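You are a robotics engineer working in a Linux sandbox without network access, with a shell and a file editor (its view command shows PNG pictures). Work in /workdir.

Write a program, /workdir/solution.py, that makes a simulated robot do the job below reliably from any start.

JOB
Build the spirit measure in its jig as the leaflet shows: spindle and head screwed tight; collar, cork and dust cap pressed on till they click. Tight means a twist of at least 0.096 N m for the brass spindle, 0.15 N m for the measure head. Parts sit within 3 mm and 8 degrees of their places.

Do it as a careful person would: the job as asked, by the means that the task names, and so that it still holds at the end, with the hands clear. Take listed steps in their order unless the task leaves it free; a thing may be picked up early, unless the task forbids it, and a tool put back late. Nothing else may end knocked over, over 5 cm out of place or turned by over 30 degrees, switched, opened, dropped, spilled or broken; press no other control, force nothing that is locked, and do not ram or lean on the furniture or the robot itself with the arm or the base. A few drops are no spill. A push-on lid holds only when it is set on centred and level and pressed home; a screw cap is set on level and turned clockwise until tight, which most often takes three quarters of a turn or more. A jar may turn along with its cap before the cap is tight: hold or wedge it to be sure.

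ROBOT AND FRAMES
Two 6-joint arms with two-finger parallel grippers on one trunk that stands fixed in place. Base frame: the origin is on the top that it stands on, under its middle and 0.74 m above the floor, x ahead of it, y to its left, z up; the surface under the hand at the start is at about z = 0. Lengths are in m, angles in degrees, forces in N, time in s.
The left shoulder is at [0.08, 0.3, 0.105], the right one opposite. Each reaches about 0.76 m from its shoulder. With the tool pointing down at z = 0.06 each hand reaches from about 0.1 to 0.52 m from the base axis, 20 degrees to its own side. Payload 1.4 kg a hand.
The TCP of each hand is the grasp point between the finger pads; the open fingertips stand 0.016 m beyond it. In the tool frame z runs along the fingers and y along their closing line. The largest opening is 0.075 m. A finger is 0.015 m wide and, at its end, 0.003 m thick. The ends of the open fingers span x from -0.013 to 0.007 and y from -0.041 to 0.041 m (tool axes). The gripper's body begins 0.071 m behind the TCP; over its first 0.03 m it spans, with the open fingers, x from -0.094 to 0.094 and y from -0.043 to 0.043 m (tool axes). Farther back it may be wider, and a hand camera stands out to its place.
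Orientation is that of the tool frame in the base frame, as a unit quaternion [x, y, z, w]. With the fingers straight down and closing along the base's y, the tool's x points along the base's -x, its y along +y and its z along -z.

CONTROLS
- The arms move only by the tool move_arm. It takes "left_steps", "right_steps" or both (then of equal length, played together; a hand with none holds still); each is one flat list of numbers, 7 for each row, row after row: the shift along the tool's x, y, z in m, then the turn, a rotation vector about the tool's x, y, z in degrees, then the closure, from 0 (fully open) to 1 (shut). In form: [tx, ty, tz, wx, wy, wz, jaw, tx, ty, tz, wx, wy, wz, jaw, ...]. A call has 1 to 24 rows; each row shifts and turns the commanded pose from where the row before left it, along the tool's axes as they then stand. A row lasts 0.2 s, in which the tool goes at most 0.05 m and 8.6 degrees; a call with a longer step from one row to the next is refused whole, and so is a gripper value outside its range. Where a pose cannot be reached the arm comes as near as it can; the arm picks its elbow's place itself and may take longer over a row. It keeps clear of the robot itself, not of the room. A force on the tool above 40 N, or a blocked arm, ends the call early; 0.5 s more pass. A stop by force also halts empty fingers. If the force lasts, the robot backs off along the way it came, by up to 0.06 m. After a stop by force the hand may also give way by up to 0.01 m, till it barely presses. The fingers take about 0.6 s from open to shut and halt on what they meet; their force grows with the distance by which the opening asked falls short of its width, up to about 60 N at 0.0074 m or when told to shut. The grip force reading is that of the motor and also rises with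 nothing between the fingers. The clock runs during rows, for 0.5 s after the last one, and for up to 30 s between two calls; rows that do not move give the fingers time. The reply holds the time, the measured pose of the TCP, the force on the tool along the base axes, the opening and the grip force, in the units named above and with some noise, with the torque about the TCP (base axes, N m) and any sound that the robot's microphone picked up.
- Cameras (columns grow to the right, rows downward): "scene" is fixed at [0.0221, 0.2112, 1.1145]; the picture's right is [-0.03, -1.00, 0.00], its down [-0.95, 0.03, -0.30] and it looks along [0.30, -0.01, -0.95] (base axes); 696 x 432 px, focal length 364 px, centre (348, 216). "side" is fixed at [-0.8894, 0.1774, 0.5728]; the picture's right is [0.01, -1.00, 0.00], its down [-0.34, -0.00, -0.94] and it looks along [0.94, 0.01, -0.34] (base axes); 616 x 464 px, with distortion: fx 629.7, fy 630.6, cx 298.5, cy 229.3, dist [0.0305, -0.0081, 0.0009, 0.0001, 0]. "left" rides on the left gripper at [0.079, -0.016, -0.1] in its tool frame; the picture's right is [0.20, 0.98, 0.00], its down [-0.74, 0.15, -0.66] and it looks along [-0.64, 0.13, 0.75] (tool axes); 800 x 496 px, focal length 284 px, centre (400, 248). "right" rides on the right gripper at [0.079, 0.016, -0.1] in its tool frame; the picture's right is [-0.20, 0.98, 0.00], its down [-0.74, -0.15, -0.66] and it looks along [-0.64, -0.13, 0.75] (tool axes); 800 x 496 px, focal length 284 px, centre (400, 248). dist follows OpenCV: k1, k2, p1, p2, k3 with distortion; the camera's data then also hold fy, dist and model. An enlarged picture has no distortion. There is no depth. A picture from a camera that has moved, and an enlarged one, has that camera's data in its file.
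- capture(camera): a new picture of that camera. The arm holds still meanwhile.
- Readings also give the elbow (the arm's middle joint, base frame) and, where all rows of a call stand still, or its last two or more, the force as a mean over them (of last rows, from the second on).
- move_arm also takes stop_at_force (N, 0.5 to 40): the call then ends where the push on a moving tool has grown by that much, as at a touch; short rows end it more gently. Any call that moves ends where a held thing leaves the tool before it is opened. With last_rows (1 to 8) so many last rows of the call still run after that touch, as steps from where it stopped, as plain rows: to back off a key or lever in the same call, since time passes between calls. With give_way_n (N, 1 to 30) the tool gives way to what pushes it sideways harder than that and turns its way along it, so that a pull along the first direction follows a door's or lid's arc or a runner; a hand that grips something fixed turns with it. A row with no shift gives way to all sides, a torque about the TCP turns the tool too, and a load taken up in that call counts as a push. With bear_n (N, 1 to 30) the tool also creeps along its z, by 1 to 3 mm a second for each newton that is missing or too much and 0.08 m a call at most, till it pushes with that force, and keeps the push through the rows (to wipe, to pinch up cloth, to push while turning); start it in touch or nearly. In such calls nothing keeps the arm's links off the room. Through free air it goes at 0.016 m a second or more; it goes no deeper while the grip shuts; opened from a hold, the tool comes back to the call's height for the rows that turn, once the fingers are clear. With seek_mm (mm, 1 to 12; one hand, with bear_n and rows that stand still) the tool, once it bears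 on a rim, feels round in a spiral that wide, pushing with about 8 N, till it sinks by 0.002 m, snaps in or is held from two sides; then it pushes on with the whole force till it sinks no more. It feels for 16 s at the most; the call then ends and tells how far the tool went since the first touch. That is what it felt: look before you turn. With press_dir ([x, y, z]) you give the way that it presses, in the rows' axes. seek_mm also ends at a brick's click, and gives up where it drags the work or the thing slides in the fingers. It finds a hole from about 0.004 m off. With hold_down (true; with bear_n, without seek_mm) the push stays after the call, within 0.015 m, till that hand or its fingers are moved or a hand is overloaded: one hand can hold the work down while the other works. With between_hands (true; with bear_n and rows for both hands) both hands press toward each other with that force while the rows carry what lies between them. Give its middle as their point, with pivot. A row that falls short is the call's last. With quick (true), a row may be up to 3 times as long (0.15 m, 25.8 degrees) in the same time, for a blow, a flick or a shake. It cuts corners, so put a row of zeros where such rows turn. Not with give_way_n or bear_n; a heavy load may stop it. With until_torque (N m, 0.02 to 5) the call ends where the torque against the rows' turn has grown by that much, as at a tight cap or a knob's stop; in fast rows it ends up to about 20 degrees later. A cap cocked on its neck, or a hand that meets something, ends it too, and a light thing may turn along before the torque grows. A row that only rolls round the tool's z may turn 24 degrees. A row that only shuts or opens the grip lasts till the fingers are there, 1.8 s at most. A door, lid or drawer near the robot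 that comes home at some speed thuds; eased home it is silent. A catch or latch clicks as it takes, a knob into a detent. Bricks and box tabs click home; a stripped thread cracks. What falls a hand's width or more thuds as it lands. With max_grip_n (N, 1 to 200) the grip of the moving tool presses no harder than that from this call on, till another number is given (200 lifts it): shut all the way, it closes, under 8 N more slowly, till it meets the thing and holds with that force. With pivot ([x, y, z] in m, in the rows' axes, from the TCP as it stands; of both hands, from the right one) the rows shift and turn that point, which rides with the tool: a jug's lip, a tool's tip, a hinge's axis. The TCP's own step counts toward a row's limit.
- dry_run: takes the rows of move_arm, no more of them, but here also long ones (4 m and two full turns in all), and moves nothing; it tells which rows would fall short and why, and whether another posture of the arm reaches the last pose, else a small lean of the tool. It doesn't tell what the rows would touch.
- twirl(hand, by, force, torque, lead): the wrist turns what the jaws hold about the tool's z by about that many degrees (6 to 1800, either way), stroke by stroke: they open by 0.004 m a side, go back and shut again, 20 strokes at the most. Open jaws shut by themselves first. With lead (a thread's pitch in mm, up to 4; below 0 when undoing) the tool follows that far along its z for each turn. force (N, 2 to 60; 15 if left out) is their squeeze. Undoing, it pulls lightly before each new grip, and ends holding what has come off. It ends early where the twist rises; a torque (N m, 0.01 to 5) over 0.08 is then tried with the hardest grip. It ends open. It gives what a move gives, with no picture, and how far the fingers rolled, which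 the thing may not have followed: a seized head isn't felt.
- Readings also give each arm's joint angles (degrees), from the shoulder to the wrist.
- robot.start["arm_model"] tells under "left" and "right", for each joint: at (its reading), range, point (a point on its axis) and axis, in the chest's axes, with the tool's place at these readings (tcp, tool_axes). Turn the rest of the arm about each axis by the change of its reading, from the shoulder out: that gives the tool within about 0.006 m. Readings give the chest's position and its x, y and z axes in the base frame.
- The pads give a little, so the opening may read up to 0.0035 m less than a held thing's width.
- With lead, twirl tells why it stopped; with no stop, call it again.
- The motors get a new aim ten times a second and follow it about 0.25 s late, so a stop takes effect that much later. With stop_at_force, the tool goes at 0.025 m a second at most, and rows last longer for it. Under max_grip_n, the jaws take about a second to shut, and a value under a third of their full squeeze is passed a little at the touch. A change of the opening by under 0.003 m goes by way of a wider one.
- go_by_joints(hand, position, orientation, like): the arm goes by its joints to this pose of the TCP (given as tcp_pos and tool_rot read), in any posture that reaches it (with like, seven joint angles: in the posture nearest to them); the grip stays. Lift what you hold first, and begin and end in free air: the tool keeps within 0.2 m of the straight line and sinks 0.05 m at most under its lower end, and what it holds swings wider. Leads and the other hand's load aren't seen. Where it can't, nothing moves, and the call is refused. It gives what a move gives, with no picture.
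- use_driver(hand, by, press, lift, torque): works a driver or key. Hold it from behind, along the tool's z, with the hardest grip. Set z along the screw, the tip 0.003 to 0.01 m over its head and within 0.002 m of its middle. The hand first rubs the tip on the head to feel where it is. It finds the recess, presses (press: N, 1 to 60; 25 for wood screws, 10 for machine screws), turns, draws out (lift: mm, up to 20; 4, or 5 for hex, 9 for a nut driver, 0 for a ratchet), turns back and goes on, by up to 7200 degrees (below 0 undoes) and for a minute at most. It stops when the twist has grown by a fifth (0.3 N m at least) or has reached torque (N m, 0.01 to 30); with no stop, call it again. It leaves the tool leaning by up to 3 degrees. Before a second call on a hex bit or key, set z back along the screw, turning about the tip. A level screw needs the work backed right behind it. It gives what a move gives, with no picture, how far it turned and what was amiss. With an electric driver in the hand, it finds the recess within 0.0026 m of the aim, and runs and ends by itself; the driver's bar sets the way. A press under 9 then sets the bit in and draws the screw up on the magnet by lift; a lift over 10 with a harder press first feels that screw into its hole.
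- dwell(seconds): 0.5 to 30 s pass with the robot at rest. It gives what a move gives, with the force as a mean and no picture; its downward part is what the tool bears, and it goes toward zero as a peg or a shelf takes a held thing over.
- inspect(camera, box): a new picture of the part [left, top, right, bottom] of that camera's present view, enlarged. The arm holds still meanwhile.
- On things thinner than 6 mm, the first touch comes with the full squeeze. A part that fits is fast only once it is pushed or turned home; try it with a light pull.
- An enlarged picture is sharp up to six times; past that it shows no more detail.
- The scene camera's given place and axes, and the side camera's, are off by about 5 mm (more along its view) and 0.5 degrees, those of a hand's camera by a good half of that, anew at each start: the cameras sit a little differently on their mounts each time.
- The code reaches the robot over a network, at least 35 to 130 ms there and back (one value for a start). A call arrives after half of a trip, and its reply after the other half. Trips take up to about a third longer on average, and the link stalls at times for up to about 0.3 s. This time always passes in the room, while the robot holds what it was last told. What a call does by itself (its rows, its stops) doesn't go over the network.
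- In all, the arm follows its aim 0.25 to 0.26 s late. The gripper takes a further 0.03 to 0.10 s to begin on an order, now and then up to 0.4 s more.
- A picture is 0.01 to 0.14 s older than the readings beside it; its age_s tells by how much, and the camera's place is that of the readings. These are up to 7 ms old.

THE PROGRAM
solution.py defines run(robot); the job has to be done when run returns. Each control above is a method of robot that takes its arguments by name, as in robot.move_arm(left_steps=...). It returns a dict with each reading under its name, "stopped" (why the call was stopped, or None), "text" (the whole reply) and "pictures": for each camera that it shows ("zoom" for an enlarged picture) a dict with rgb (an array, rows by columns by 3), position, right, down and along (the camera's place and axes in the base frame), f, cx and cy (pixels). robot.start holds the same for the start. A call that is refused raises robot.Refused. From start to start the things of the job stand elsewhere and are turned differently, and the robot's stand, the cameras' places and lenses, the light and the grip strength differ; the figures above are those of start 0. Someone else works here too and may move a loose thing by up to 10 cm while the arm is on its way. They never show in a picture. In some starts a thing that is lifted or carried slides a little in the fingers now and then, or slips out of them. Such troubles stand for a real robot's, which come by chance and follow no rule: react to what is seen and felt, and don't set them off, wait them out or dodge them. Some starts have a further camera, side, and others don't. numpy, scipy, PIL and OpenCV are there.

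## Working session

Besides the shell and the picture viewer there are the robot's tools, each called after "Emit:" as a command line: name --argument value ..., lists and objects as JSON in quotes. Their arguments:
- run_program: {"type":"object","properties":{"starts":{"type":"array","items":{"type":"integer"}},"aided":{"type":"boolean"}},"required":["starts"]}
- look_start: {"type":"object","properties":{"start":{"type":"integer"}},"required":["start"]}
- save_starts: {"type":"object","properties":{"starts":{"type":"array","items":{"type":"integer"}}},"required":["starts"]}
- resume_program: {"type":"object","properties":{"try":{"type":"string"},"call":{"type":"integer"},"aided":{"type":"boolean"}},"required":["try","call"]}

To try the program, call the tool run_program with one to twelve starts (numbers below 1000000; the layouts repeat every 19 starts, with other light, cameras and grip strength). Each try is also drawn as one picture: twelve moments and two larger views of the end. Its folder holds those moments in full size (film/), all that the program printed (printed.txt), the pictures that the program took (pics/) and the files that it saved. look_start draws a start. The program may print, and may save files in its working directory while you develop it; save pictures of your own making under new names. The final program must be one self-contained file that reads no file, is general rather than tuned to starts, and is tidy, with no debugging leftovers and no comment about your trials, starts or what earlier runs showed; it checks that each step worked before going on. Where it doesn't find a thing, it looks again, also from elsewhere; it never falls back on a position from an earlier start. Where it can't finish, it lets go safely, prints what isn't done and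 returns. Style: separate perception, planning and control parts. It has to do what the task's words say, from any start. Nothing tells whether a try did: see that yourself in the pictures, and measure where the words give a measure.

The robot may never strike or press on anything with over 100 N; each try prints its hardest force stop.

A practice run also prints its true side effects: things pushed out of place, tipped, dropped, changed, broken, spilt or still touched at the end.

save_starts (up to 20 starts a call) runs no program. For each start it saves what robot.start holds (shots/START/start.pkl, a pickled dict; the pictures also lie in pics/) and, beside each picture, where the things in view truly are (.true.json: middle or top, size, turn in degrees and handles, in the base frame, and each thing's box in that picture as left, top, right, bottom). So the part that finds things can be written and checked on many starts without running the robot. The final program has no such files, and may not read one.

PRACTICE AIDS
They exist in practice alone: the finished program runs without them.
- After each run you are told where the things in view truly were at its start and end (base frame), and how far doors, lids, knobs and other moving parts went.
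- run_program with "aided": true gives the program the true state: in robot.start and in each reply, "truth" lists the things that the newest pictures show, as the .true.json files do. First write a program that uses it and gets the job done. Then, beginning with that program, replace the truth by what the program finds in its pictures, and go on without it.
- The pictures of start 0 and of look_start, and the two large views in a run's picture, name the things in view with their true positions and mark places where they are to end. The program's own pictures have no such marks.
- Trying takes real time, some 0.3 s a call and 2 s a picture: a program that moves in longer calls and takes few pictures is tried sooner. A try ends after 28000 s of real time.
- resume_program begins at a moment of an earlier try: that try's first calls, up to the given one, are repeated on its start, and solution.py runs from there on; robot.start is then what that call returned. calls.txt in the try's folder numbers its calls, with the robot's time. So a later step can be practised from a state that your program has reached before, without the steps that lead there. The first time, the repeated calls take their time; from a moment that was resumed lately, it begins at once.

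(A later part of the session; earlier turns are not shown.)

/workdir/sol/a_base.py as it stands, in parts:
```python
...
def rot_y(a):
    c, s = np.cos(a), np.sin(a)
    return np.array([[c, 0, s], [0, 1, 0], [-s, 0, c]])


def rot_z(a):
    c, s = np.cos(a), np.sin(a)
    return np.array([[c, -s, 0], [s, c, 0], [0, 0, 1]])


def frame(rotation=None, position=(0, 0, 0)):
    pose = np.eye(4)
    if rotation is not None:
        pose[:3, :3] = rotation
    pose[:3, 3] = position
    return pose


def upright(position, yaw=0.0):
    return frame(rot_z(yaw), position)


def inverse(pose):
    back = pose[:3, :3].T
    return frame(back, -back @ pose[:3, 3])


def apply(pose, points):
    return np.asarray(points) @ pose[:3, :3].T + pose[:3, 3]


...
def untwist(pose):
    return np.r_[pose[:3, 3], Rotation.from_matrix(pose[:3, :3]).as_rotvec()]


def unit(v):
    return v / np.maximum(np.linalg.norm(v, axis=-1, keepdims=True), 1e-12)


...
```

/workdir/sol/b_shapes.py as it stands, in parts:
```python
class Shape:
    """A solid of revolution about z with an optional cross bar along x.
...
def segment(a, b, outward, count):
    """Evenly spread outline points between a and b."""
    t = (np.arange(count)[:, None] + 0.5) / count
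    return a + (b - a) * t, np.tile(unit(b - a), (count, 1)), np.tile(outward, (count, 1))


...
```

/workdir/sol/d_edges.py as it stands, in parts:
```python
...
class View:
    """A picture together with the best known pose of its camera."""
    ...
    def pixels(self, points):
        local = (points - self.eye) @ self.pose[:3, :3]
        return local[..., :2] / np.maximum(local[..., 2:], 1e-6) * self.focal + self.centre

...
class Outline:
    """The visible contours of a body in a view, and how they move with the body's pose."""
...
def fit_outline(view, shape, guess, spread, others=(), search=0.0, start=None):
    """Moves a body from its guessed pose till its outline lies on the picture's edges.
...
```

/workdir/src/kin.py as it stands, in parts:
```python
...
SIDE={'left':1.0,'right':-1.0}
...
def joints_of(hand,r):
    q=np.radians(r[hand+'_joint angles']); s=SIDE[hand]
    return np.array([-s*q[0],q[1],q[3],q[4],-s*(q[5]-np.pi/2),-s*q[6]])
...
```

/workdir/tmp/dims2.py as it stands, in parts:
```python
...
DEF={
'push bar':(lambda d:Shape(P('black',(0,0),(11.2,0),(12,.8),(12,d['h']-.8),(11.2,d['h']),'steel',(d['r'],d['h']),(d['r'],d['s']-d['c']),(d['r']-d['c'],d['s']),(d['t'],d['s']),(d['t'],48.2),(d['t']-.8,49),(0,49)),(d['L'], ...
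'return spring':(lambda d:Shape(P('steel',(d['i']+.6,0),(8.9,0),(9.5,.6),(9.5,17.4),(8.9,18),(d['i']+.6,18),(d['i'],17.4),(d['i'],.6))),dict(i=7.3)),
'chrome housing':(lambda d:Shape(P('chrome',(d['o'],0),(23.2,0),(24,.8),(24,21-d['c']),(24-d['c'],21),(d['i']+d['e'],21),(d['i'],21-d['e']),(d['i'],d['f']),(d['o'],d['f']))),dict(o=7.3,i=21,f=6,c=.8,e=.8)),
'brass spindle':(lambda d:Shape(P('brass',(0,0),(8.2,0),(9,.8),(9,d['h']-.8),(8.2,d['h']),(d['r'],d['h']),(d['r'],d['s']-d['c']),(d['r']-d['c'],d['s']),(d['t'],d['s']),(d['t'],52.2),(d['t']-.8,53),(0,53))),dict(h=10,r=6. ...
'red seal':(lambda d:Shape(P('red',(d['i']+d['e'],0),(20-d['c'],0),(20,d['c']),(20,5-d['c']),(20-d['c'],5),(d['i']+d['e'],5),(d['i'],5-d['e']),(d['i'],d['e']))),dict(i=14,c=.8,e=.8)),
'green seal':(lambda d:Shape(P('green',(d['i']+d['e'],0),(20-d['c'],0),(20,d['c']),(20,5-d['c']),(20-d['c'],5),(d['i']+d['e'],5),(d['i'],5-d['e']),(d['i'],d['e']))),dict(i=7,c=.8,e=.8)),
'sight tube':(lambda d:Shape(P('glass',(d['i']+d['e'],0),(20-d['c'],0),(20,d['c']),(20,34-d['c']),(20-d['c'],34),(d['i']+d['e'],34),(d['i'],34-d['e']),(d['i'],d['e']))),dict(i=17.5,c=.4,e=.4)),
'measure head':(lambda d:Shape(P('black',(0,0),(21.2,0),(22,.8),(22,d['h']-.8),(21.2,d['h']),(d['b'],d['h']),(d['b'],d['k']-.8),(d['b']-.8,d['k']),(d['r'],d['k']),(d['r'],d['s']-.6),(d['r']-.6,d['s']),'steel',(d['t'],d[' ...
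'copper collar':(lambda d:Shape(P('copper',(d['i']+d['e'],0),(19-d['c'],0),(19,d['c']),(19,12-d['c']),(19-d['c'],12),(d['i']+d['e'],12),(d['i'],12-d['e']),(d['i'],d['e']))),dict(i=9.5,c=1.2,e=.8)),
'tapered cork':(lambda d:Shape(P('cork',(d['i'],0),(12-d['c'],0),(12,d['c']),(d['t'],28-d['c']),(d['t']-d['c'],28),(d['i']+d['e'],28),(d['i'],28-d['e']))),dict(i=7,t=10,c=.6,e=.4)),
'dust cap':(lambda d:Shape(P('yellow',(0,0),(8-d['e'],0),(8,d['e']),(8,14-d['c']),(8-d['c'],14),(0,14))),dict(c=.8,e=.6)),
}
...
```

View /workdir/tmp/a.png

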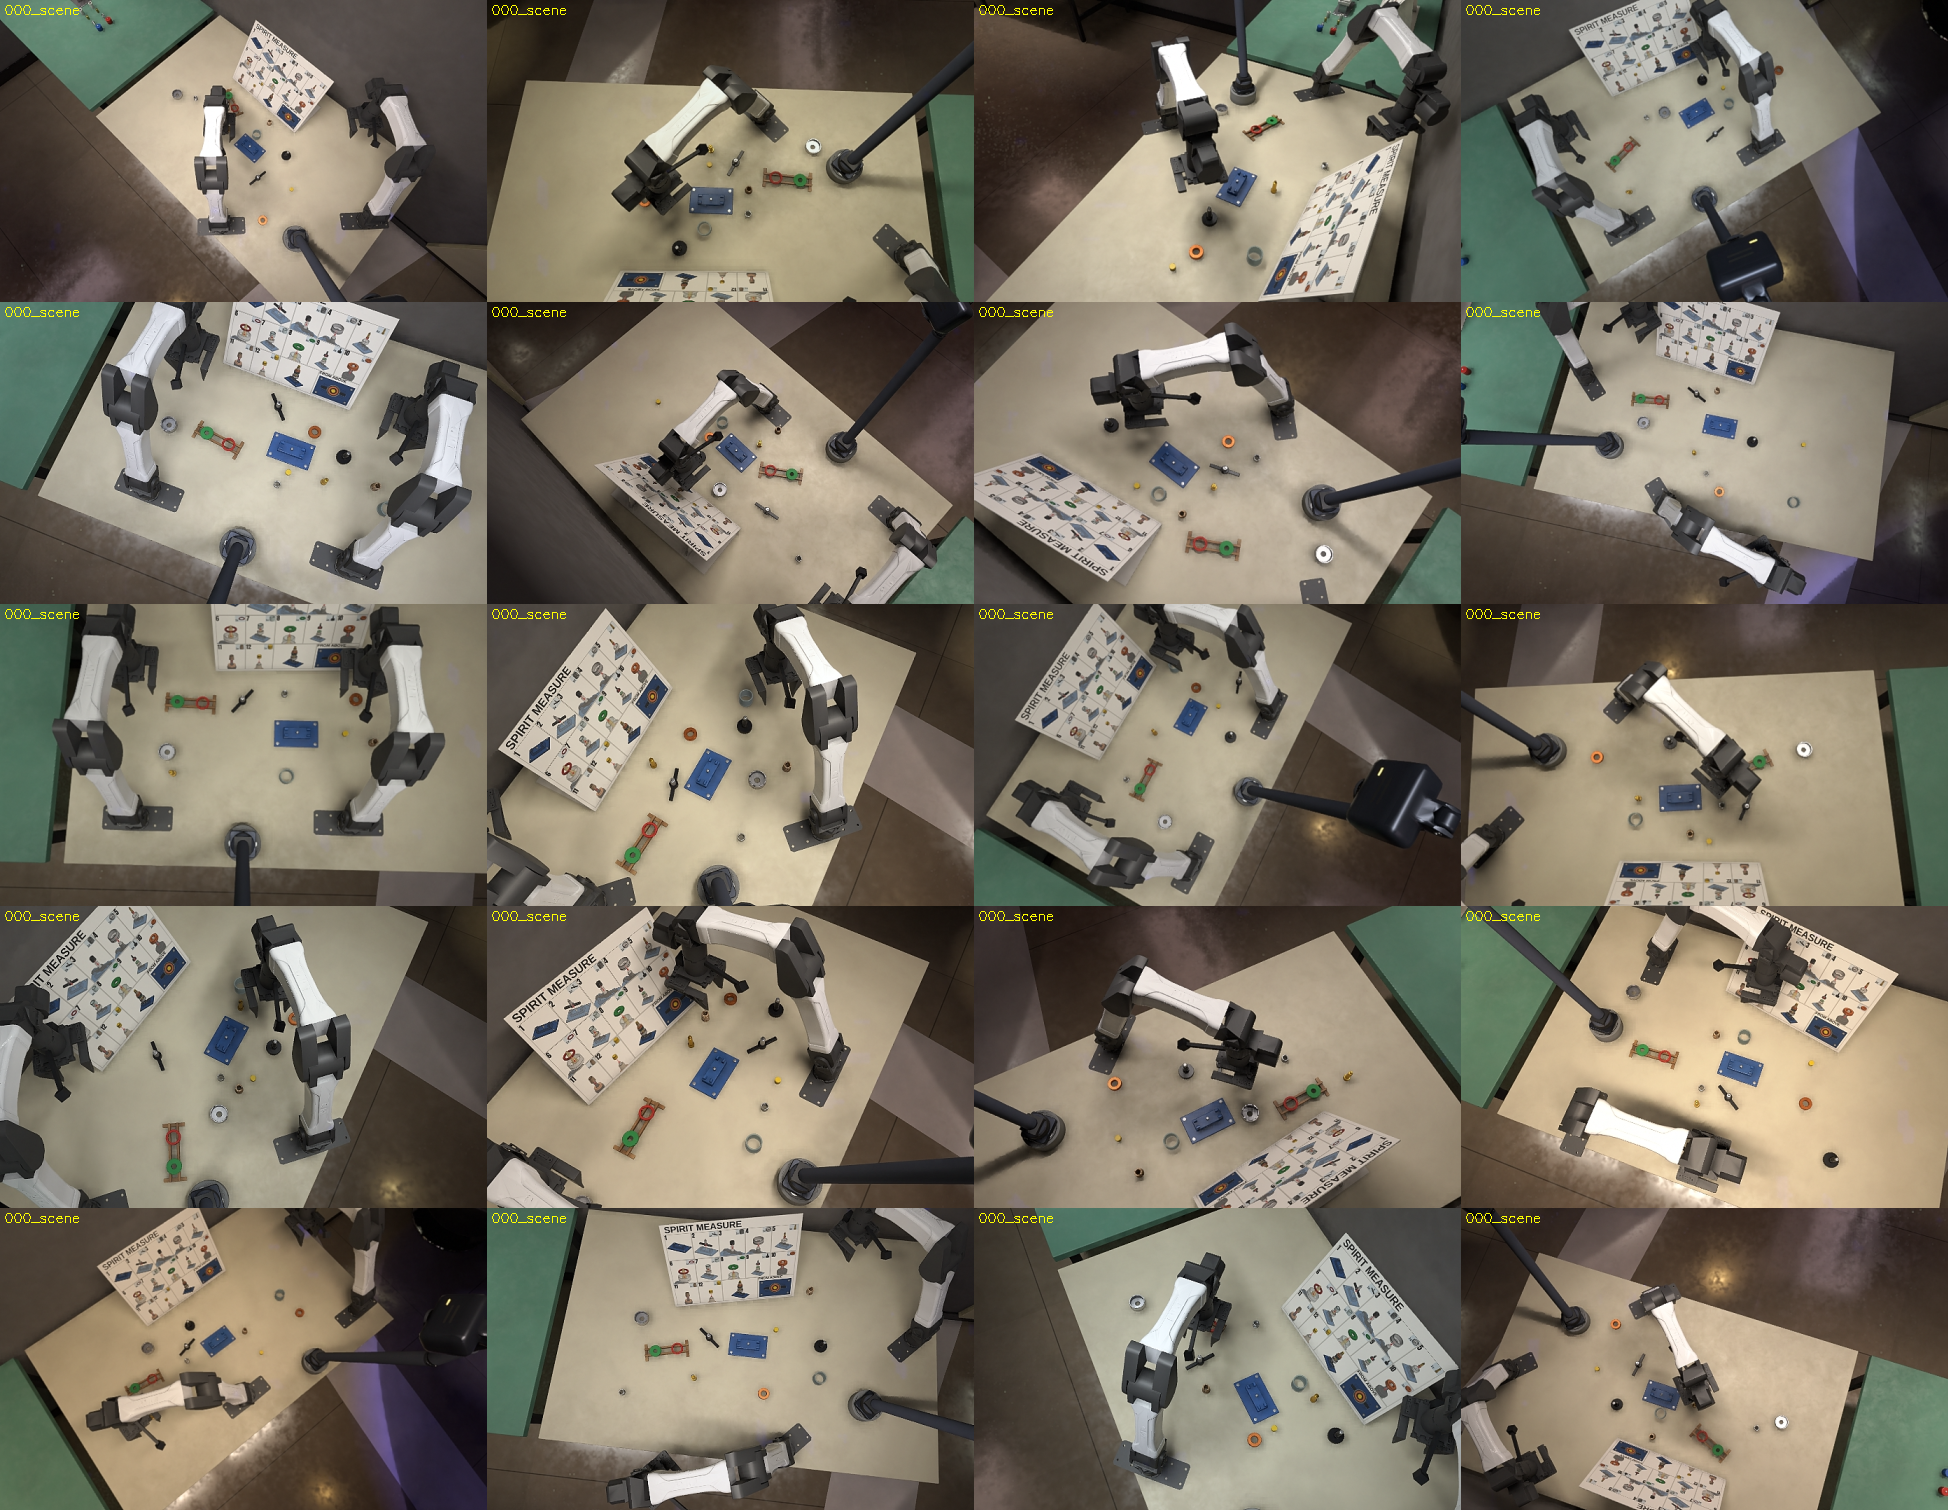

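```bash
cd /workdir; head -20 tmp/j1.py; python - <<'E'
exec(open('src/kin.py').read())
np.set_printoptions(precision=3)
for s in range(19):
    d=pickle.load(open(f'shots/{s}/start.pkl','rb'))
    print(s,*[(d[h+'_tcp_pos'],np.degrees(joints_of(h,d)).round(0).tolist()) for h in SIDE])
np.set_printoptions(precision=6)
print({k:v for k,v in d.items() if k not in('pictures','text','arm_model')}); print({k:v for k,v in d['pictures']['left'].items() if k!='rgb'})
print(d['text'][:1500])
E
```

```text
exec(open('tmp/cal2.py').read().split("if __name__")[0])
import glob
def fine(h,r):
    q=joints_of(h,r); pts,ax,_=chain(h,q); T=fk(h,q); P=pose_of(h,r)
    J=np.vstack([np.cross(ax,T[:3,3]-pts).T/1e-4,ax.T/6e-4,np.eye(6)/5e-4])
    e=np.r_[(P[:3,3]-T[:3,3])/1e-4,Rot.from_matrix(P[:3,:3]@T[:3,:3].T).as_rotvec()/6e-4,np.zeros(6)]
    return q+np.linalg.lstsq(J,e,rcond=None)[0]
def plot(series,W=1500,Hh=170):
    im=np.full((Hh*len(series),W,3),255,np.uint8)
    for i,S in enumerate(series):
        lo=min(s.min() for s in S);hi=max(s.max() for s in S)
        for y in range(int(np.ceil(lo)),int(hi)+1):
            v=int(i*Hh+Hh-5-(y-lo)/(hi-lo)*(Hh-10)); cv2.line(im,(0,v),(W,v),(150,150,150) if y==0 else (220,220,220))
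        for s,c in zip(S,[(0,0,0),(0,0,255),(255,0,0),(0,160,0),(200,0,200)]):
            P=np.stack([np.arange(len(s))*W/len(s)+3,i*Hh+Hh-5-(s-lo)/(hi-lo)*(Hh-10)],1).astype(np.int32)
            cv2.polylines(im,[P],False,c,1,cv2.LINE_AA)
            for p in P: cv2.circle(im,tuple(map(int,p)),2,c,-1)
    cv2.imwrite('tmp/a.png',im)
if __name__=='__main__':
    D=[]
0 ([0.4001, 0.2926, 0.1154], [-1.0, 25.0, 76.0, 78.0, 1.0, -1.0]) ([0.3987, -0.2927, 0.1223], [1.0, 26.0, 74.0, 81.0, -1.0, 1.0])
1 ([0.3885, 0.2194, 0.1165], [-12.0, 25.0, 77.0, 79.0, 1.0, -11.0]) ([0.399, -0.2921, 0.1228], [1.0, 26.0, 74.0, 81.0, -1.0, 1.0])
2 ([0.4005, 0.2924, 0.1129], [-1.0, 25.0, 77.0, 78.0, 1.0, -1.0]) ([0.4003, -0.2933, 0.1223], [0.0, 26.0, 74.0, 81.0, -1.0, 1.0])
3 ([0.4, 0.292, 0.1152], [-1.0, 25.0, 76.0, 78.0, 1.0, -1.0]) ([0.3989, -0.2929, 0.1224], [0.0, 26.0, 74.0, 81.0, -1.0, 1.0])
4 ([0.3988, 0.2928, 0.1159], [-1.0, 25.0, 76.0, 79.0, 1.0, -1.0]) ([0.4008, -0.2932, 0.1228], [1.0, 26.0, 74.0, 81.0, -1.0, -1.0])
5 ([0.4005, 0.292, 0.1232], [-1.0, 25.0, 74.0, 80.0, 1.0, -1.0]) ([0.3991, -0.2916, 0.1168], [1.0, 25.0, 76.0, 79.0, -1.0, 1.0])
6 ([0.3991, 0.2924, 0.1156], [-1.0, 25.0, 76.0, 79.0, 1.0, -1.0]) ([0.3997, -0.2926, 0.1229], [0.0, 26.0, 74.0, 81.0, -1.0, 1.0])
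7 ([0.3082, 0.293, 0.1172], [-1.0, 4.0, 102.0, 73.0, 1.0, -1.0]) ([0.1877, -0.6281, 0.1164], [-63.0, 23.0, 79.0, 79.0, -0.0, -61.0])
8 ([0.3996, 0.2921, 0.1155], [-1.0, 25.0, 76.0, 79.0, 1.0, -1.0]) ([0.3992, -0.2926, 0.1225], [0.0, 26.0, 74.0, 81.0, -1.0, 1.0])
9 ([0.2402, 0.4604, 0.1277], [36.0, 1.0, 103.0, 76.0, 1.0, 35.0]) ([0.3996, -0.2917, 0.1227], [1.0, 25.0, 74.0, 80.0, -1.0, 1.0])
10 ([0.3996, 0.2924, 0.1151], [-1.0, 25.0, 76.0, 79.0, 1.0, -1.0]) ([0.3988, -0.2929, 0.1231], [1.0, 26.0, 74.0, 81.0, -1.0, 1.0])
11 ([0.3991, 0.2924, 0.1207], [-1.0, 25.0, 75.0, 80.0, 1.0, -1.0]) ([0.3975, -0.2933, 0.1264], [0.0, 26.0, 72.0, 83.0, -1.0, 1.0])
12 ([0.3878, 0.2189, 0.1227], [-12.0, 24.0, 76.0, 80.0, 1.0, -11.0]) ([0.3998, -0.2942, 0.1223], [0.0, 26.0, 74.0, 81.0, -1.0, 0.0])
13 ([0.3987, 0.2921, 0.1152], [-1.0, 25.0, 76.0, 79.0, 1.0, -1.0]) ([0.3992, -0.2926, 0.1228], [0.0, 26.0, 74.0, 81.0, -1.0, 1.0])
14 ([0.3986, 0.2931, 0.116], [-0.0, 25.0, 76.0, 79.0, 1.0, -1.0]) ([0.4002, -0.2932, 0.1224], [1.0, 26.0, 74.0, 81.0, -1.0, 1.0])
15 ([0.3904, 0.219, 0.1302], [-12.0, 25.0, 73.0, 82.0, 1.0, -11.0]) ([0.3994, -0.2934, 0.1243], [0.0, 25.0, 74.0, 81.0, -1.0, 1.0])
16 ([0.1884, 0.631, 0.1087], [62.0, 23.0, 81.0, 76.0, -0.0, 61.0]) ([0.3993, -0.2919, 0.1229], [1.0, 26.0, 74.0, 81.0, -1.0, 1.0])
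17 ([0.1876, 0.6292, 0.1082], [62.0, 23.0, 81.0, 76.0, -0.0, 61.0]) ([0.3998, -0.2925, 0.1224], [1.0, 26.0, 74.0, 81.0, -1.0, 1.0])
18 ([0.3983, 0.2922, 0.1175], [-1.0, 25.0, 76.0, 79.0, 1.0, -1.0]) ([0.3088, -0.293, 0.1247], [1.0, 4.0, 100.0, 75.0, -1.0, 1.0])
{'stopped': None, 'time_s': 0.0, 'left_tcp_pos': [0.3983, 0.2922, 0.1175], 'left_tool_rot': [-0.003, 1.0, -0.011, -0.001], 'left_wrist_force': [-0.6, -0.7, -0.8], 'left_wrist_torque': [-0.01, -0.05, -0.01], 'left_gripper_width': 0.075, 'left_finger_force': 0.2, 'left_joint angles': [0.6, 24.8, 0.0, 76.0, 79.3, 88.7, 0.9], 'left_elbow': [0.1916, 0.2982, 0.3432], 'right_tcp_pos': [0.3088, -0.293, 0.1247], 'right_tool_rot': [0.003, 1.0, 0.01, 0.001], 'right_wrist_force': [-0.1, 1.5, -0.5], 'right_wrist_torque': [-0.02, -0.05, -0.02], 'right_gripper_width': 0.0752, 'right_finger_force': 0.0, 'right_joint angles': [0.6, 4.3, 0.0, 100.2, 75.3, 88.8, 0.9], 'right_elbow': [0.0981, -0.2992, 0.3676], 'chest position': [0.0, 0.0, 0.105], 'chest axes': [[1.0, 0.0, 0.0], [0.0, 1.0, 0.0], [0.0, 0.0, 1.0]]}
{'position': array([0.3201, 0.2779, 0.2185]), 'right': array([-0.2113,  0.9772, -0.021 ]), 'down': array([0.7383, 0.1736, 0.6518]), 'along': array([ 0.6405,  0.1222, -0.7582]), 'f': 284.0, 'cx': 400.0, 'cy': 248.0, 'age_s': 0.093}
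time_s: 0.0
left_tcp_pos: [0.3983, 0.2922, 0.1175]
left_tool_rot: [-0.003, 1.0, -0.011, -0.001]
left_wrist_force: [-0.6, -0.7, -0.8]
left_wrist_torque: [-0.01, -0.05, -0.01]
left_gripper_width: 0.075
left_finger_force: 0.2
left_joint angles: [0.6, 24.8, 0.0, 76.0, 79.3, 88.7, 0.9]
left_elbow: [0.1916, 0.2982, 0.3432]
right_tcp_pos: [0.3088, -0.293, 0.1247]
right_tool_rot: [0.003, 1.0, 0.01, 0.001]
right_wrist_force: [-0.1, 1.5, -0.5]
right_wrist_torque: [-0.02, -0.05, -0.02]
right_gripper_width: 0.0752
right_finger_force: 0.0
right_joint angles: [0.6, 4.3, 0.0, 100.2, 75.3, 88.8, 0.9]
right_elbow: [0.0981, -0.2992, 0.3676]
chest position: [0.0, 0.0, 0.105]
chest axes: [[1.0, 0.0, 0.0], [0.0, 1.0, 0.0], [0.0, 0.0, 1.0]]
```

```bash
cd /workdir; cat > tmp/leaf.py <<'E'
exec(open('sol/a_base.py').read()); exec(open('sol/b_shapes.py').read()); exec(open('sol/d_edges.py').read())
import pickle
L=pickle.load(open('tmp/layouts.pkl','rb')); ims=[]
for s,c in((2,'scene'),(6,'scene'),(14,'scene'),(1,'right'),(6,'right'),(0,'side')):
    d=pickle.load(open(f'shots/{s}/start.pkl','rb')); p=d['pictures'][c]; v=View(p); t=L[s%19]['leaflet']
    T=upright([*t['centre'][:2],0],np.radians(t['yaw'])); im=cv2.resize(p['rgb'],None,fx=1,fy=1).copy()
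    for Q,col in (([[-.21,-.0965,0],[.21,-.0965,0],[.21,.0965,0],[-.21,.0965,0]],(0,255,0)),([[-.21,-.0965,0],[.21,-.0965,0],[.21,.045,.265],[-.21,.045,.265]],(255,0,0))):
        cv2.polylines(im,[v.pixels(apply(T,Q)).astype(np.int32)],True,col,1)
    o=np.zeros((496,800,3),np.uint8); o[:im.shape[0],:im.shape[1]]=im; ims.append(o)
cv2.imwrite('tmp/a.png',np.vstack([np.hstack(ims[i:i+2]) for i in (0,2,4)])[...,::-1])
E
rm -f tmp/a.png; python tmp/leaf.py
```

```text
(no output)
```

View /workdir/tmp/a.png

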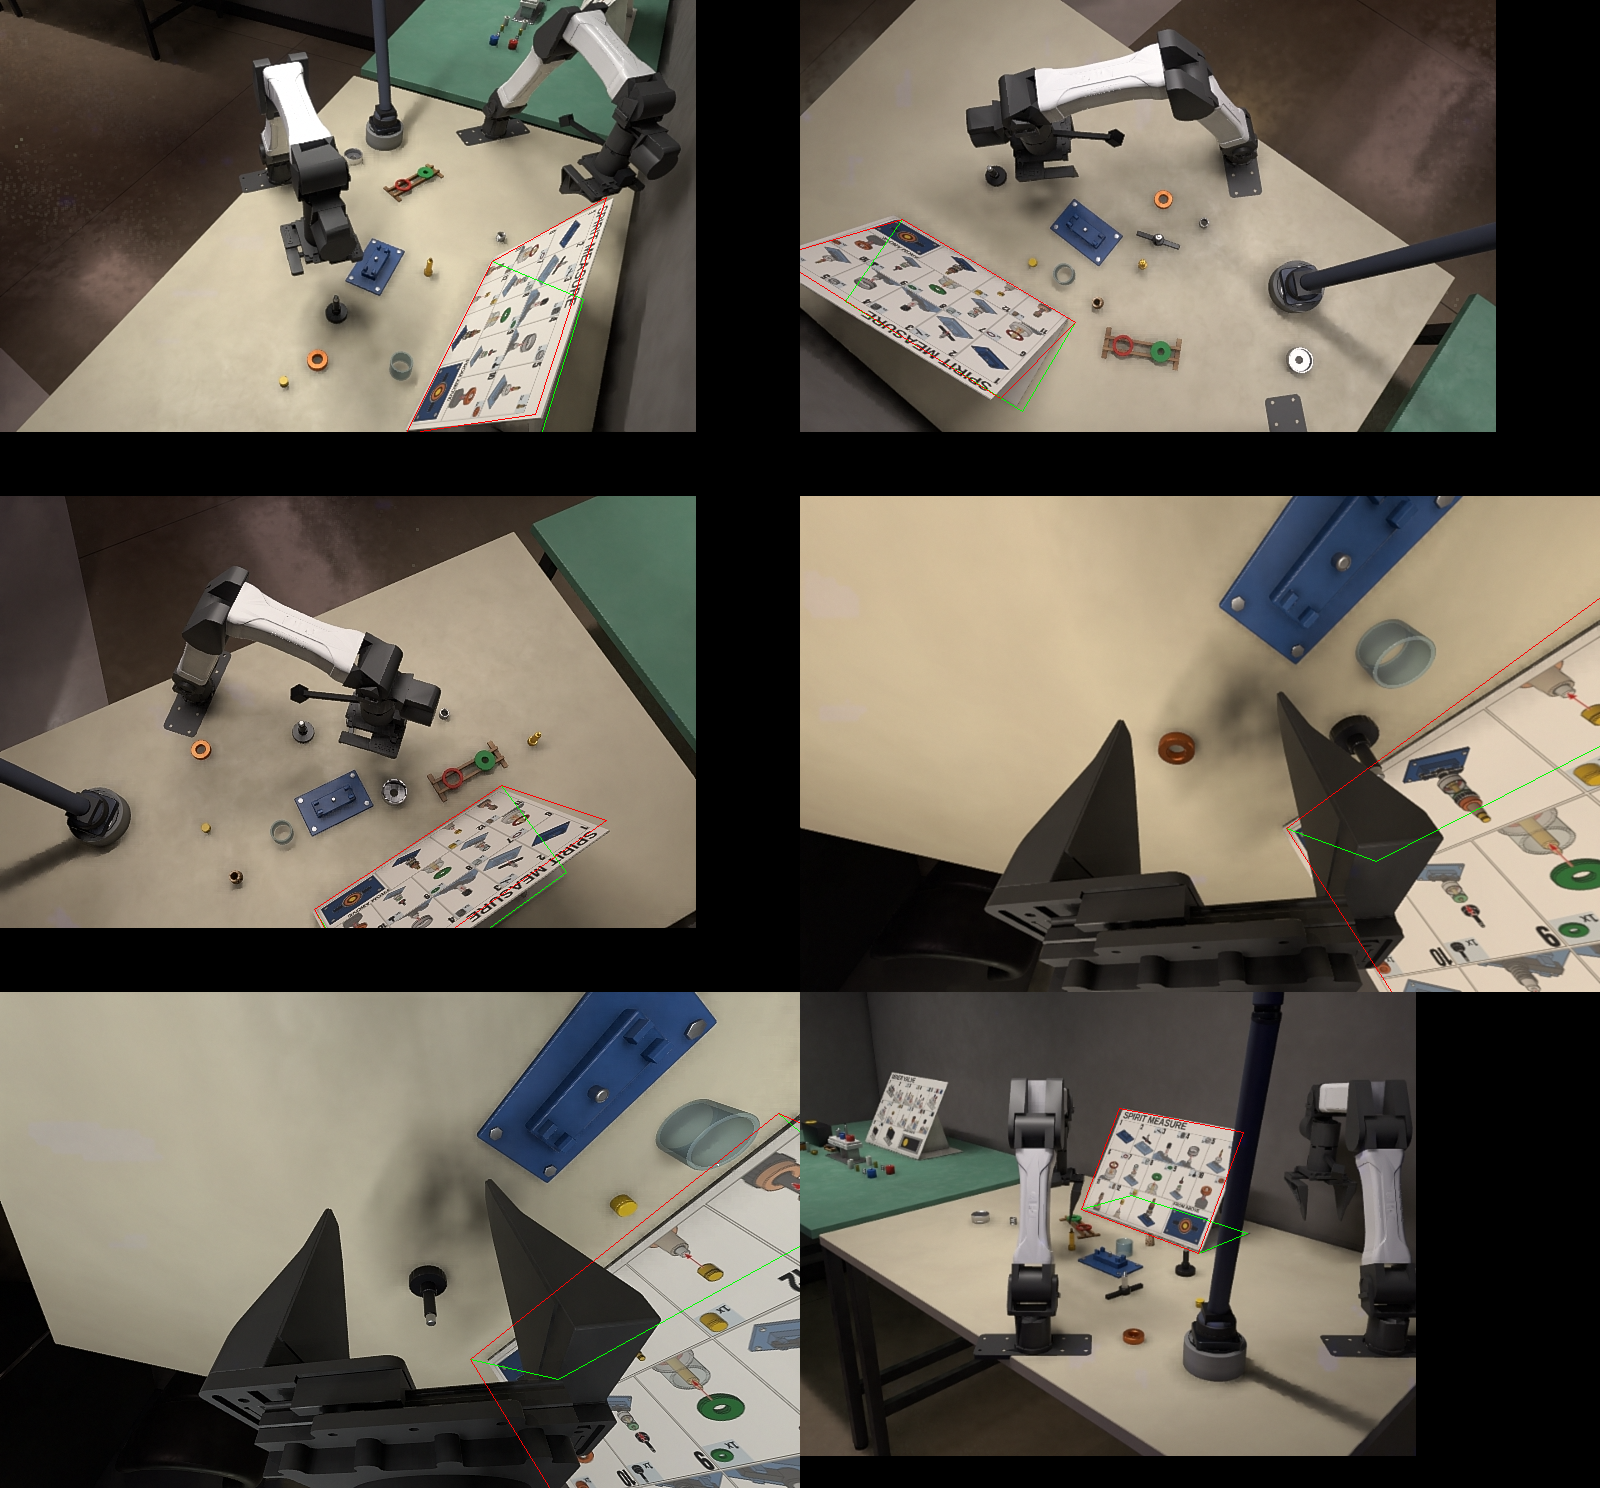

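```bash
cd /workdir; cat > sol/c_things.py <<'E'

def ring(material, inner, outer, height, bevel, inner_bevel):
    return Shape([(r, z, material) for r, z in (
        (inner + inner_bevel, 0), (outer - bevel, 0), (outer, bevel), (outer, height - bevel),
        (outer - bevel, height), (inner + inner_bevel, height), (inner, height - inner_bevel),
        (inner, inner_bevel))])


def faces(material, *corners):
    return [(r, z, material) for r, z in corners]


SHAPES = {
    'push bar': Shape(faces('black', (0, 0), (11.2, 0), (12, .8), (12, 13.2), (11.2, 14))
                      + faces('steel', (6.5, 14), (6.5, 39.3), (5.8, 40), (2.9, 40), (2.9, 48.2), (2.1, 49), (0, 49)),
                      bar=(46, 5, 0, 8)),
    'return spring': ring('steel', 7.2, 9.5, 18, .7, .7),
    'chrome housing': Shape(faces('chrome', (7.2, 0), (23.2, 0), (24, .8), (24, 20.2), (23.2, 21), (21.7, 21),
                                  (21.1, 20.4), (21.1, 7.5), (7.2, 7.5))),
    'brass spindle': Shape(faces('brass', (0, 0), (8.2, 0), (9, .8), (9, 9.2), (8.2, 10), (6, 10), (6, 43.2),
                                 (5.2, 44), (2.9, 44), (2.9, 52.2), (2.1, 53), (0, 53))),
    'red seal': ring('red', 14, 20, 5, .7, 1.2),
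    'sight tube': ring('glass', 17.6, 20, 34, .7, .2),
    'green seal': ring('green', 6.7, 20, 5, .8, 1.1),
    'measure head': Shape(faces('black', (0, 0), (21.2, 0), (22, .8), (22, 11.2), (21.2, 12), (9, 12), (9, 23.4),
                                (8.2, 24.2), (6.5, 24.2), (6.5, 51.6), (5.9, 52.2))
                          + faces('steel', (5, 52.2), (5, 61.4), (4.4, 62), (0, 62))),
    'copper collar': ring('copper', 9.65, 19, 12, 1, .9),
    'tapered cork': Shape(faces('cork', (7.1, 0), (11.4, 0), (12, .6), (10, 27.4), (9.4, 28), (7.1, 28))),
    'dust cap': Shape(faces('yellow', (0, 0), (7.4, 0), (8, .6), (8, 13.2), (7.2, 14), (0, 14))),
}


class Jig:
    """The jig: a plate with rounded edges and four bolts, and a block with the pin on it."""
    HALF = np.array([65, 40]) * MM
    THICKNESS = 6.3 * MM
    ROUNDING = 2.6 * MM
    BOLT = np.array([55.3, 30.15, 8.6]) * MM
    BOLT_RADIUS = 5.2 * MM
    BLOCK = np.array([41, 15, 20]) * MM
    LUG_TOP = 30 * MM
    PIN_RADIUS = 4 * MM
    PIN_TOP = 30 * MM

    def contains(self, points):
        x, y, z = np.moveaxis(abs(points), -1, 0)
        block = (x < self.BLOCK[0]) & (y < self.BLOCK[1])
        return block & ((z < self.BLOCK[2] - 1 * MM) | ((x > 22 * MM) & (y > 5 * MM) & (z < self.LUG_TOP)))

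    def outline(self, eye, spacing=1.0 * MM):
        pieces = []
        for k in range(4):
            out = rot_z(k * np.pi / 2)[:, 0]
            along, distance, half = np.cross(UP, out), self.HALF[k % 2], self.HALF[1 - k % 2] - 3 * MM
            height = self.ROUNDING if eye @ out > distance else self.THICKNESS - self.ROUNDING
            core = out * (distance - self.ROUNDING) + UP * height
            normal = unit(np.cross(along, eye - core))
            normal *= np.sign(normal @ out)
            middle = core + normal * self.ROUNDING
            pieces.append(segment(middle - along * half, middle + along * half, normal, int(half / spacing)))
        for corner in ((1, 1, 0), (1, -1, 0), (-1, 1, 0), (-1, -1, 0)):
            for k in range(6):
                out = rot_z(k * np.pi / 3)[:, 0]
                middle = self.BOLT * corner + out * self.BOLT_RADIUS * np.cos(np.pi / 6)
                middle[2] = self.THICKNESS if (eye - middle) @ out > 0 else self.BOLT[2]
                half = np.cross(UP, out) * self.BOLT_RADIUS * 0.35
                pieces.append(segment(middle - half, middle + half, out, 2))
        return [np.vstack(column) for column in zip(*pieces)]


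class Fingers:
    """The two finger blades in the tool frame, for a given opening."""
    EDGE = 6.5 * MM
    TIP = 14.5 * MM
    BACK = np.array([0, 27.1, 45, 58, 67, 72, 82]) * MM
    WIDTH = np.array([13.6, 36.5, 52, 75, 108, 108, 108]) * MM
    THICKNESS = np.array([3.03, 7.75, 15.2, 20.6, 24.3, 26.4, 30]) * MM

    def __init__(self, opening):
        self.half = opening / 2

    def contains(self, points, margin=0.8 * MM):
        back, across, out = self.TIP - points[..., 2], self.EDGE - points[..., 0], abs(points[..., 1]) - self.half
        return ((back > -margin) & (across > -margin) & (out > -margin)
                & (across < np.interp(back, self.BACK, self.WIDTH) + 3 * margin)
                & (out < np.interp(back, self.BACK, self.THICKNESS) + margin))


class FingerEdges(Fingers):
    """Those edges of the blades that the hand's own camera sees against the room."""

    def contains(self, points, margin=0.0):
        return np.zeros(points.shape[:-1], bool)

    def outline(self, eye, spacing=1.0 * MM):
        pieces = []
        for side in (-1, 1):
            def point(across, out, back):
                return np.array([self.EDGE - across, side * (self.half + out), self.TIP - back])
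            outward = np.array([0, side, 0.0])
            ridge = [point(0, self.THICKNESS[k], self.BACK[k]) for k in range(3)]
            heel = point(self.WIDTH[0], 0, 0)
            pieces += [segment(ridge[0], ridge[1], outward, 20), segment(ridge[1], ridge[2], outward, 14),
                       segment(heel, point(43 * MM, 1.3 * MM, 35 * MM), -outward, 20),
                       segment(point(3 * MM, 0, 0), point(11 * MM, 0, 0), -outward, 8),
                       segment(point(0, 0.8 * MM, 0), point(0, 2.2 * MM, 0), UP, 4)]
        return [np.vstack(column) for column in zip(*pieces)]


class Group:
    """Several (shape, pose) bodies taken as one rigid body."""

    def __init__(self, bodies):
        self.bodies = list(bodies)

    def contains(self, points):
        return np.any([shape.contains(apply(inverse(pose), points)) for shape, pose in self.bodies], 0)

    def outline(self, eye, spacing=1.0 * MM):
        pieces = []
        for shape, pose in self.bodies:
            points, tangents, outward = shape.outline(apply(inverse(pose), eye), spacing)
            pieces.append((apply(pose, points), tangents @ pose[:3, :3].T, outward @ pose[:3, :3].T))
        return [np.vstack(column) for column in zip(*pieces)]


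# ======================================================================================
# The arms' kinematics. Joints: yaw, shoulder, elbow, wrist pitch, wrist yaw, roll.
# ======================================================================================

SIDES = {'left': 1.0, 'right': -1.0}
LINKS = np.array([[0.02, 0, 0], [0, 0, 0.264], [-0.06, 0, 0.245], [0, 0, 0.0736], [0, 0, 0], [0.044, 0, 0.1667]])
TURNS = (rot_z, rot_y, rot_y, rot_y, rot_x, rot_z)
AXES = (2, 1, 1, 1, 0, 2)
LOWEST = np.array([-145, -85, 5, -85, -85, -115]) * DEG
HIGHEST = np.array([145, 115, 172, 85, 85, 115]) * DEG
MASSES = np.array([0, 1.24, 0.85, 0.46, 0.35, 0.9])
MASS_CENTRES = np.array([[0, 0, 0], [0, 0, 0.13], [-0.055, 0, 0.12], [-0.02, 0, 0.06], [0, 0, 0], [0.01, 0, 0.08]])
STIFFNESS = np.array([49, 49, 48, 5.4, 6.7, 4.0])
FULL_OPENING = 75 * MM


def arm_base(hand):
    return np.array([0.06, 0.3 * SIDES[hand], 0.105])


def tool_pose(position, heading, tilt):
    """A pose whose fingers close level and lean from straight down toward the heading."""
    return frame(rot_z(heading) @ rot_y(np.pi - tilt), position)


def heading_and_tilt(pose):
    heading = np.arctan2(-pose[0, 1], pose[1, 1])
    return heading, np.arctan2(pose[:3, 2] @ rot_z(heading)[:, 0], -pose[2, 2])


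class Chain:
    """An arm at given joint angles: its joints' places and axes, and the tool's pose."""

    def __init__(self, hand, joints):
        rotation, point = np.eye(3), arm_base(hand)
        self.points, self.axes, self.centres = np.zeros((3, 6, 3))
        for k in range(6):
            rotation = rotation @ TURNS[k](joints[k])
            self.points[k], self.axes[k] = point, rotation[:, AXES[k]]
            self.centres[k] = point + rotation @ MASS_CENTRES[k]
            point = point + rotation @ LINKS[k]
        self.tool = frame(rotation, point)

    def jacobian(self, point=None):
        point = self.tool[:3, 3] if point is None else point
        return np.hstack([np.cross(self.axes, point - self.points), self.axes]).T

    def gravity_torques(self):
        mass = np.cumsum(MASSES[::-1])[::-1, None]
        moment = np.cumsum((MASSES[:, None] * self.centres)[::-1], 0)[::-1]
        return (np.cross(moment - mass * self.points, -9.81 * UP) * self.axes).sum(1)


def joints_for(hand, pose):
    """The joint angles that put the tool at the pose, or None if it is too far or too near."""
    wrist = pose[:3, 3] - pose[:3, :3] @ LINKS[5] - arm_base(hand)
    yaw = np.arctan2(wrist[1], wrist[0])
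    turn = rot_z(-yaw) @ pose[:3, :3]
    pitch = np.arctan2(turn[0, 2], turn[2, 2]) % (2 * np.pi)
    x = np.hypot(wrist[0], wrist[1]) - LINKS[0, 0] - LINKS[3, 2] * np.sin(pitch)
    z = wrist[2] - LINKS[3, 2] * np.cos(pitch)
    upper, fore = LINKS[1, 2], np.linalg.norm(LINKS[2])
    cosine = (x * x + z * z - upper ** 2 - fore ** 2) / (2 * upper * fore)
    if abs(cosine) > 1:
        return None
    bend = np.arccos(cosine)
    shoulder = np.arctan2(x, z) - np.arctan2(fore * np.sin(bend), upper + fore * cosine)
    elbow = bend + np.arctan2(-LINKS[2, 0], LINKS[2, 2])
    return np.array([yaw, shoulder, elbow, pitch - shoulder - elbow, -np.arcsin(turn[1, 2]),
                     np.arctan2(turn[1, 0], turn[1, 1])])


def read_pose(hand, reading):
    return frame(Rotation.from_quat(reading[hand + '_tool_rot']).as_matrix(), reading[hand + '_tcp_pos'])


def read_joints(hand, reading):
    """The motors' angles, sharpened by the tool pose that is read along with them."""
    q, side = np.radians(reading[hand + '_joint angles']), SIDES[hand]
    joints = np.array([-side * q[0], q[1], q[3], q[4], -side * (q[5] - np.pi / 2), -side * q[6]])
    chain, pose = Chain(hand, joints), read_pose(hand, reading)
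    weights = np.repeat([1 / (0.1 * MM), 1 / 6e-4], 3)
    miss = np.r_[pose[:3, 3] - chain.tool[:3, 3], untwist(pose @ inverse(chain.tool))[3:]]
    system = np.vstack([chain.jacobian() * weights[:, None], np.eye(6) / 5e-4])
    return joints + np.linalg.lstsq(system, np.r_[miss * weights, np.zeros(6)], rcond=None)[0]

E
cat > tmp/lib.py <<'E'
import glob,pickle,json,sys,time
for _f in sorted(glob.glob('/workdir/sol/[a-y]_*.py')): exec(compile(open(_f).read(),_f,'exec'))
np.set_printoptions(precision=2,suppress=True,linewidth=200)
def sheet(ims,cols,path='/workdir/tmp/a.png'):
    H=max(i.shape[0] for i in ims); W=max(i.shape[1] for i in ims); g=np.zeros((-(-len(ims)//cols)*H,cols*W,3),np.uint8)
    for k,i in enumerate(ims): g[k//cols*H:k//cols*H+i.shape[0],k%cols*W:k%cols*W+i.shape[1]]=i
    cv2.imwrite(path,g[...,::-1])
def draw(view,bodies,others=(),text='',flip=False,k=1):
    im=view.rgb.clip(0,255).astype(np.uint8).copy()
    if k!=1: im=cv2.resize(im,None,fx=k,fy=k,interpolation=cv2.INTER_CUBIC if k>1 else cv2.INTER_AREA)
    for j,(s,p) in enumerate(bodies):
        o=Outline(view,s,p,[b for b in list(bodies)+list(others) if b[0] is not s])
        for q in view.pixels(apply(p,o.points))*k-.5: cv2.circle(im,tuple(int(v*16) for v in q),12,[(0,255,255),(255,0,255),(255,255,0)][j%3],-1,cv2.LINE_AA,4)
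    if flip: im=im[::-1,::-1].copy()
    cv2.putText(im,text,(3,14),0,.5,(255,255,0)); return im
E
cat > tmp/fing3.py <<'E'
exec(open('tmp/lib.py').read())
ims=[]
for h in SIDES:
    R=[]
    for s in range(38):
        d=pickle.load(open(f'shots/{s}/start.pkl','rb')); v=View(d['pictures'][h]); T=read_pose(h,d)
        F=FingerEdges(d[h+'_gripper_width']); sp=[.003]*3+[.005]*3
        f=fit_outline(v,F,T,sp,search=.008); f=fit_outline(v,F,T,sp,start=f.pose)
        x=untwist(inverse(T)@f.pose); R.append(np.r_[x[:3]*1000,np.degrees(x[3:]),f.support])
        if f.support<.6: ims.append(draw(v,[(F,f.pose)],text=f'{s} {h} {f.support:.2f}')[130:400,200:600])
    R=np.array(R); print(h,R.mean(0),R.std(0),np.sort(R[:,6])[:10],np.sqrt(np.diag(f.covariance))*[1e3,1e3,1e3,57,57,57])
print(len(ims))
if ims: sheet(ims[:12],4)
E
rm -f tmp/a.png; python tmp/fing3.py
```

```text
left [-0.01 -0.15 -0.06  0.03 -0.14 -0.05  0.88] [2.03 1.88 2.35 0.15 0.11 0.11 0.1 ] [0.52 0.53 0.74 0.8  0.81 0.81 0.81 0.83 0.83 0.84] [0.12 0.1  0.27 0.16 0.2  0.21]
right [-0.65 -0.24 -0.94 -0.   -0.11  0.01  0.85] [2.24 1.95 2.02 0.12 0.09 0.1  0.12] [0.46 0.5  0.62 0.71 0.72 0.75 0.75 0.77 0.78 0.78] [0.14 0.1  0.29 0.17 0.22 0.21]
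4
```

```bash
cd /workdir; python tmp/cal2.py | head -32; grep -h "" runs/008_start4/calls.txt | head -20
```

```text
4 offs rms [0.77 0.91 0.51 0.28 0.2  0.33] jig [-4.27  5.54] off [-0.09  0.23  2.53 -1.74 -0.02  4.96] mount [-0.06  0.13 -6.8 ] [ 0.16 -0.3   0.19]
4 +grav rms [0.68 0.61 0.54 0.28 0.19 0.33] jig [-3.5   6.04] off [-0.12 -0.12  0.27 -1.39 -0.02  4.92] mount [-0.09  0.15 -4.79] [ 0.16 -0.26  0.19]
     comp [ 0.    0.05  0.32  0.13 -1.8   1.83] back [0. 0. 0. 0. 0. 0.]
4 +back rms [0.41 0.36 0.39 0.18 0.18 0.14] jig [-2.84  4.98] off [-0.35 -0.17  1.28 -0.85 -0.04  4.64] mount [ 0.09  0.14 -2.53] [ 0.13 -0.24  0.18]
     comp [-0.    0.05  0.06  0.34 -1.82  0.03] back [-0.18 -0.    0.01 -0.15 -0.26 -0.29]
23 offs rms [0.67 0.99 0.54 0.25 0.19 0.23] jig [-3.95  4.85] off [-0.18  0.43  2.03 -1.34 -0.12  4.73] mount [  3.96  -2.2  -10.7 ] [ 0.25 -0.09  0.25]
23 +grav rms [0.57 0.54 0.62 0.21 0.16 0.23] jig [-3.8   4.55] off [-0.23 -0.19  1.47 -0.54 -0.12  4.66] mount [ 4.32 -2.22 -5.82] [ 0.25 -0.09  0.25]
     comp [-0.    0.05 -0.05  0.72 -0.97  0.87] back [0. 0. 0. 0. 0. 0.]
23 +back rms [0.5  0.37 0.56 0.15 0.14 0.14] jig [-4.05  3.49] off [-0.33 -0.52  2.34 -0.1  -0.13  4.52] mount [ 4.57 -2.19 -3.76] [ 0.24 -0.08  0.24]
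     comp [ 0.    0.07 -0.24  0.93 -0.92 -0.15] back [-0.06 -0.01  0.01 -0.1  -0.13 -0.15]
42 offs rms [0.68 0.96 0.47 0.24 0.18 0.24] jig [-3.82  6.3 ] off [-0.21  0.27  2.18 -1.36 -0.08  5.13] mount [-0.46  0.21 -8.07] [0.37 0.21 0.2 ]
42 +grav rms [0.61 0.46 0.53 0.21 0.14 0.23] jig [-3.94  5.74] off [-0.26 -0.34  2.58 -0.7  -0.08  5.06] mount [-0.12  0.19 -3.68] [0.37 0.2  0.2 ]
     comp [ 0.    0.04 -0.19  0.81 -1.07  0.79] back [0. 0. 0. 0. 0. 0.]
42 +back rms [0.52 0.31 0.45 0.13 0.15 0.13] jig [-3.26  5.01] off [-0.44 -0.37  3.04 -0.41 -0.1   4.84] mount [-0.08  0.17 -2.54] [0.35 0.21 0.19]
     comp [ 0.    0.04 -0.31  0.9  -1.3  -0.15] back [-0.15 -0.03 -0.01 -0.09 -0.22 -0.17]
[[ 0.    8.21  5.35  0.03  0.01 -0.  ]
 [ 0.    5.96  5.76  0.45  0.01 -0.  ]
 [ 0.    3.9   6.22  0.9   0.   -0.  ]
 [ 0.    3.34  6.11  0.95  0.   -0.  ]
 [ 0.    6.87  5.64  0.32  0.01  0.  ]
 [ 0.    7.94  5.41  0.09 -0.06  0.  ]
 [ 0.    7.99  5.45  0.14 -0.07  0.  ]
 [ 0.    6.5   5.68  0.37  0.11 -0.  ]
 [ 0.    6.75  5.68  0.36  0.01 -0.  ]
 [ 0.    6.79  5.68  0.36 -0.01  0.  ]
 [ 0.    6.85  5.64  0.33 -0.01 -0.  ]
 [ 0.    7.97  5.4   0.08  0.06 -0.  ]
 [ 0.    8.02  5.44  0.12  0.08 -0.  ]
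 [ 0.    6.52  5.67  0.35 -0.11  0.  ]
 [ 0.    5.78  5.34  0.03 -0.01  0.  ]
 [ 0.    8.25  5.36  0.04 -0.01  0.  ]
 [ 0.    9.15  5.25 -0.04 -0.01  0.  ]
1 2.4 s move_arm
2 4.4 s move_arm
3 6.2 s move_arm
4 6.3 s inspect
5 7.4 s dwell
6 7.5 s inspect
7 8.6 s dwell
8 8.6 s inspect
9 9.7 s dwell
10 11.7 s move_arm
11 11.8 s inspect
12 12.9 s dwell
13 13.0 s inspect
14 14.1 s dwell
15 14.2 s inspect
16 15.3 s dwell
17 19.1 s move_arm
18 19.2 s inspect
19 20.2 s dwell
20 20.3 s inspect
```

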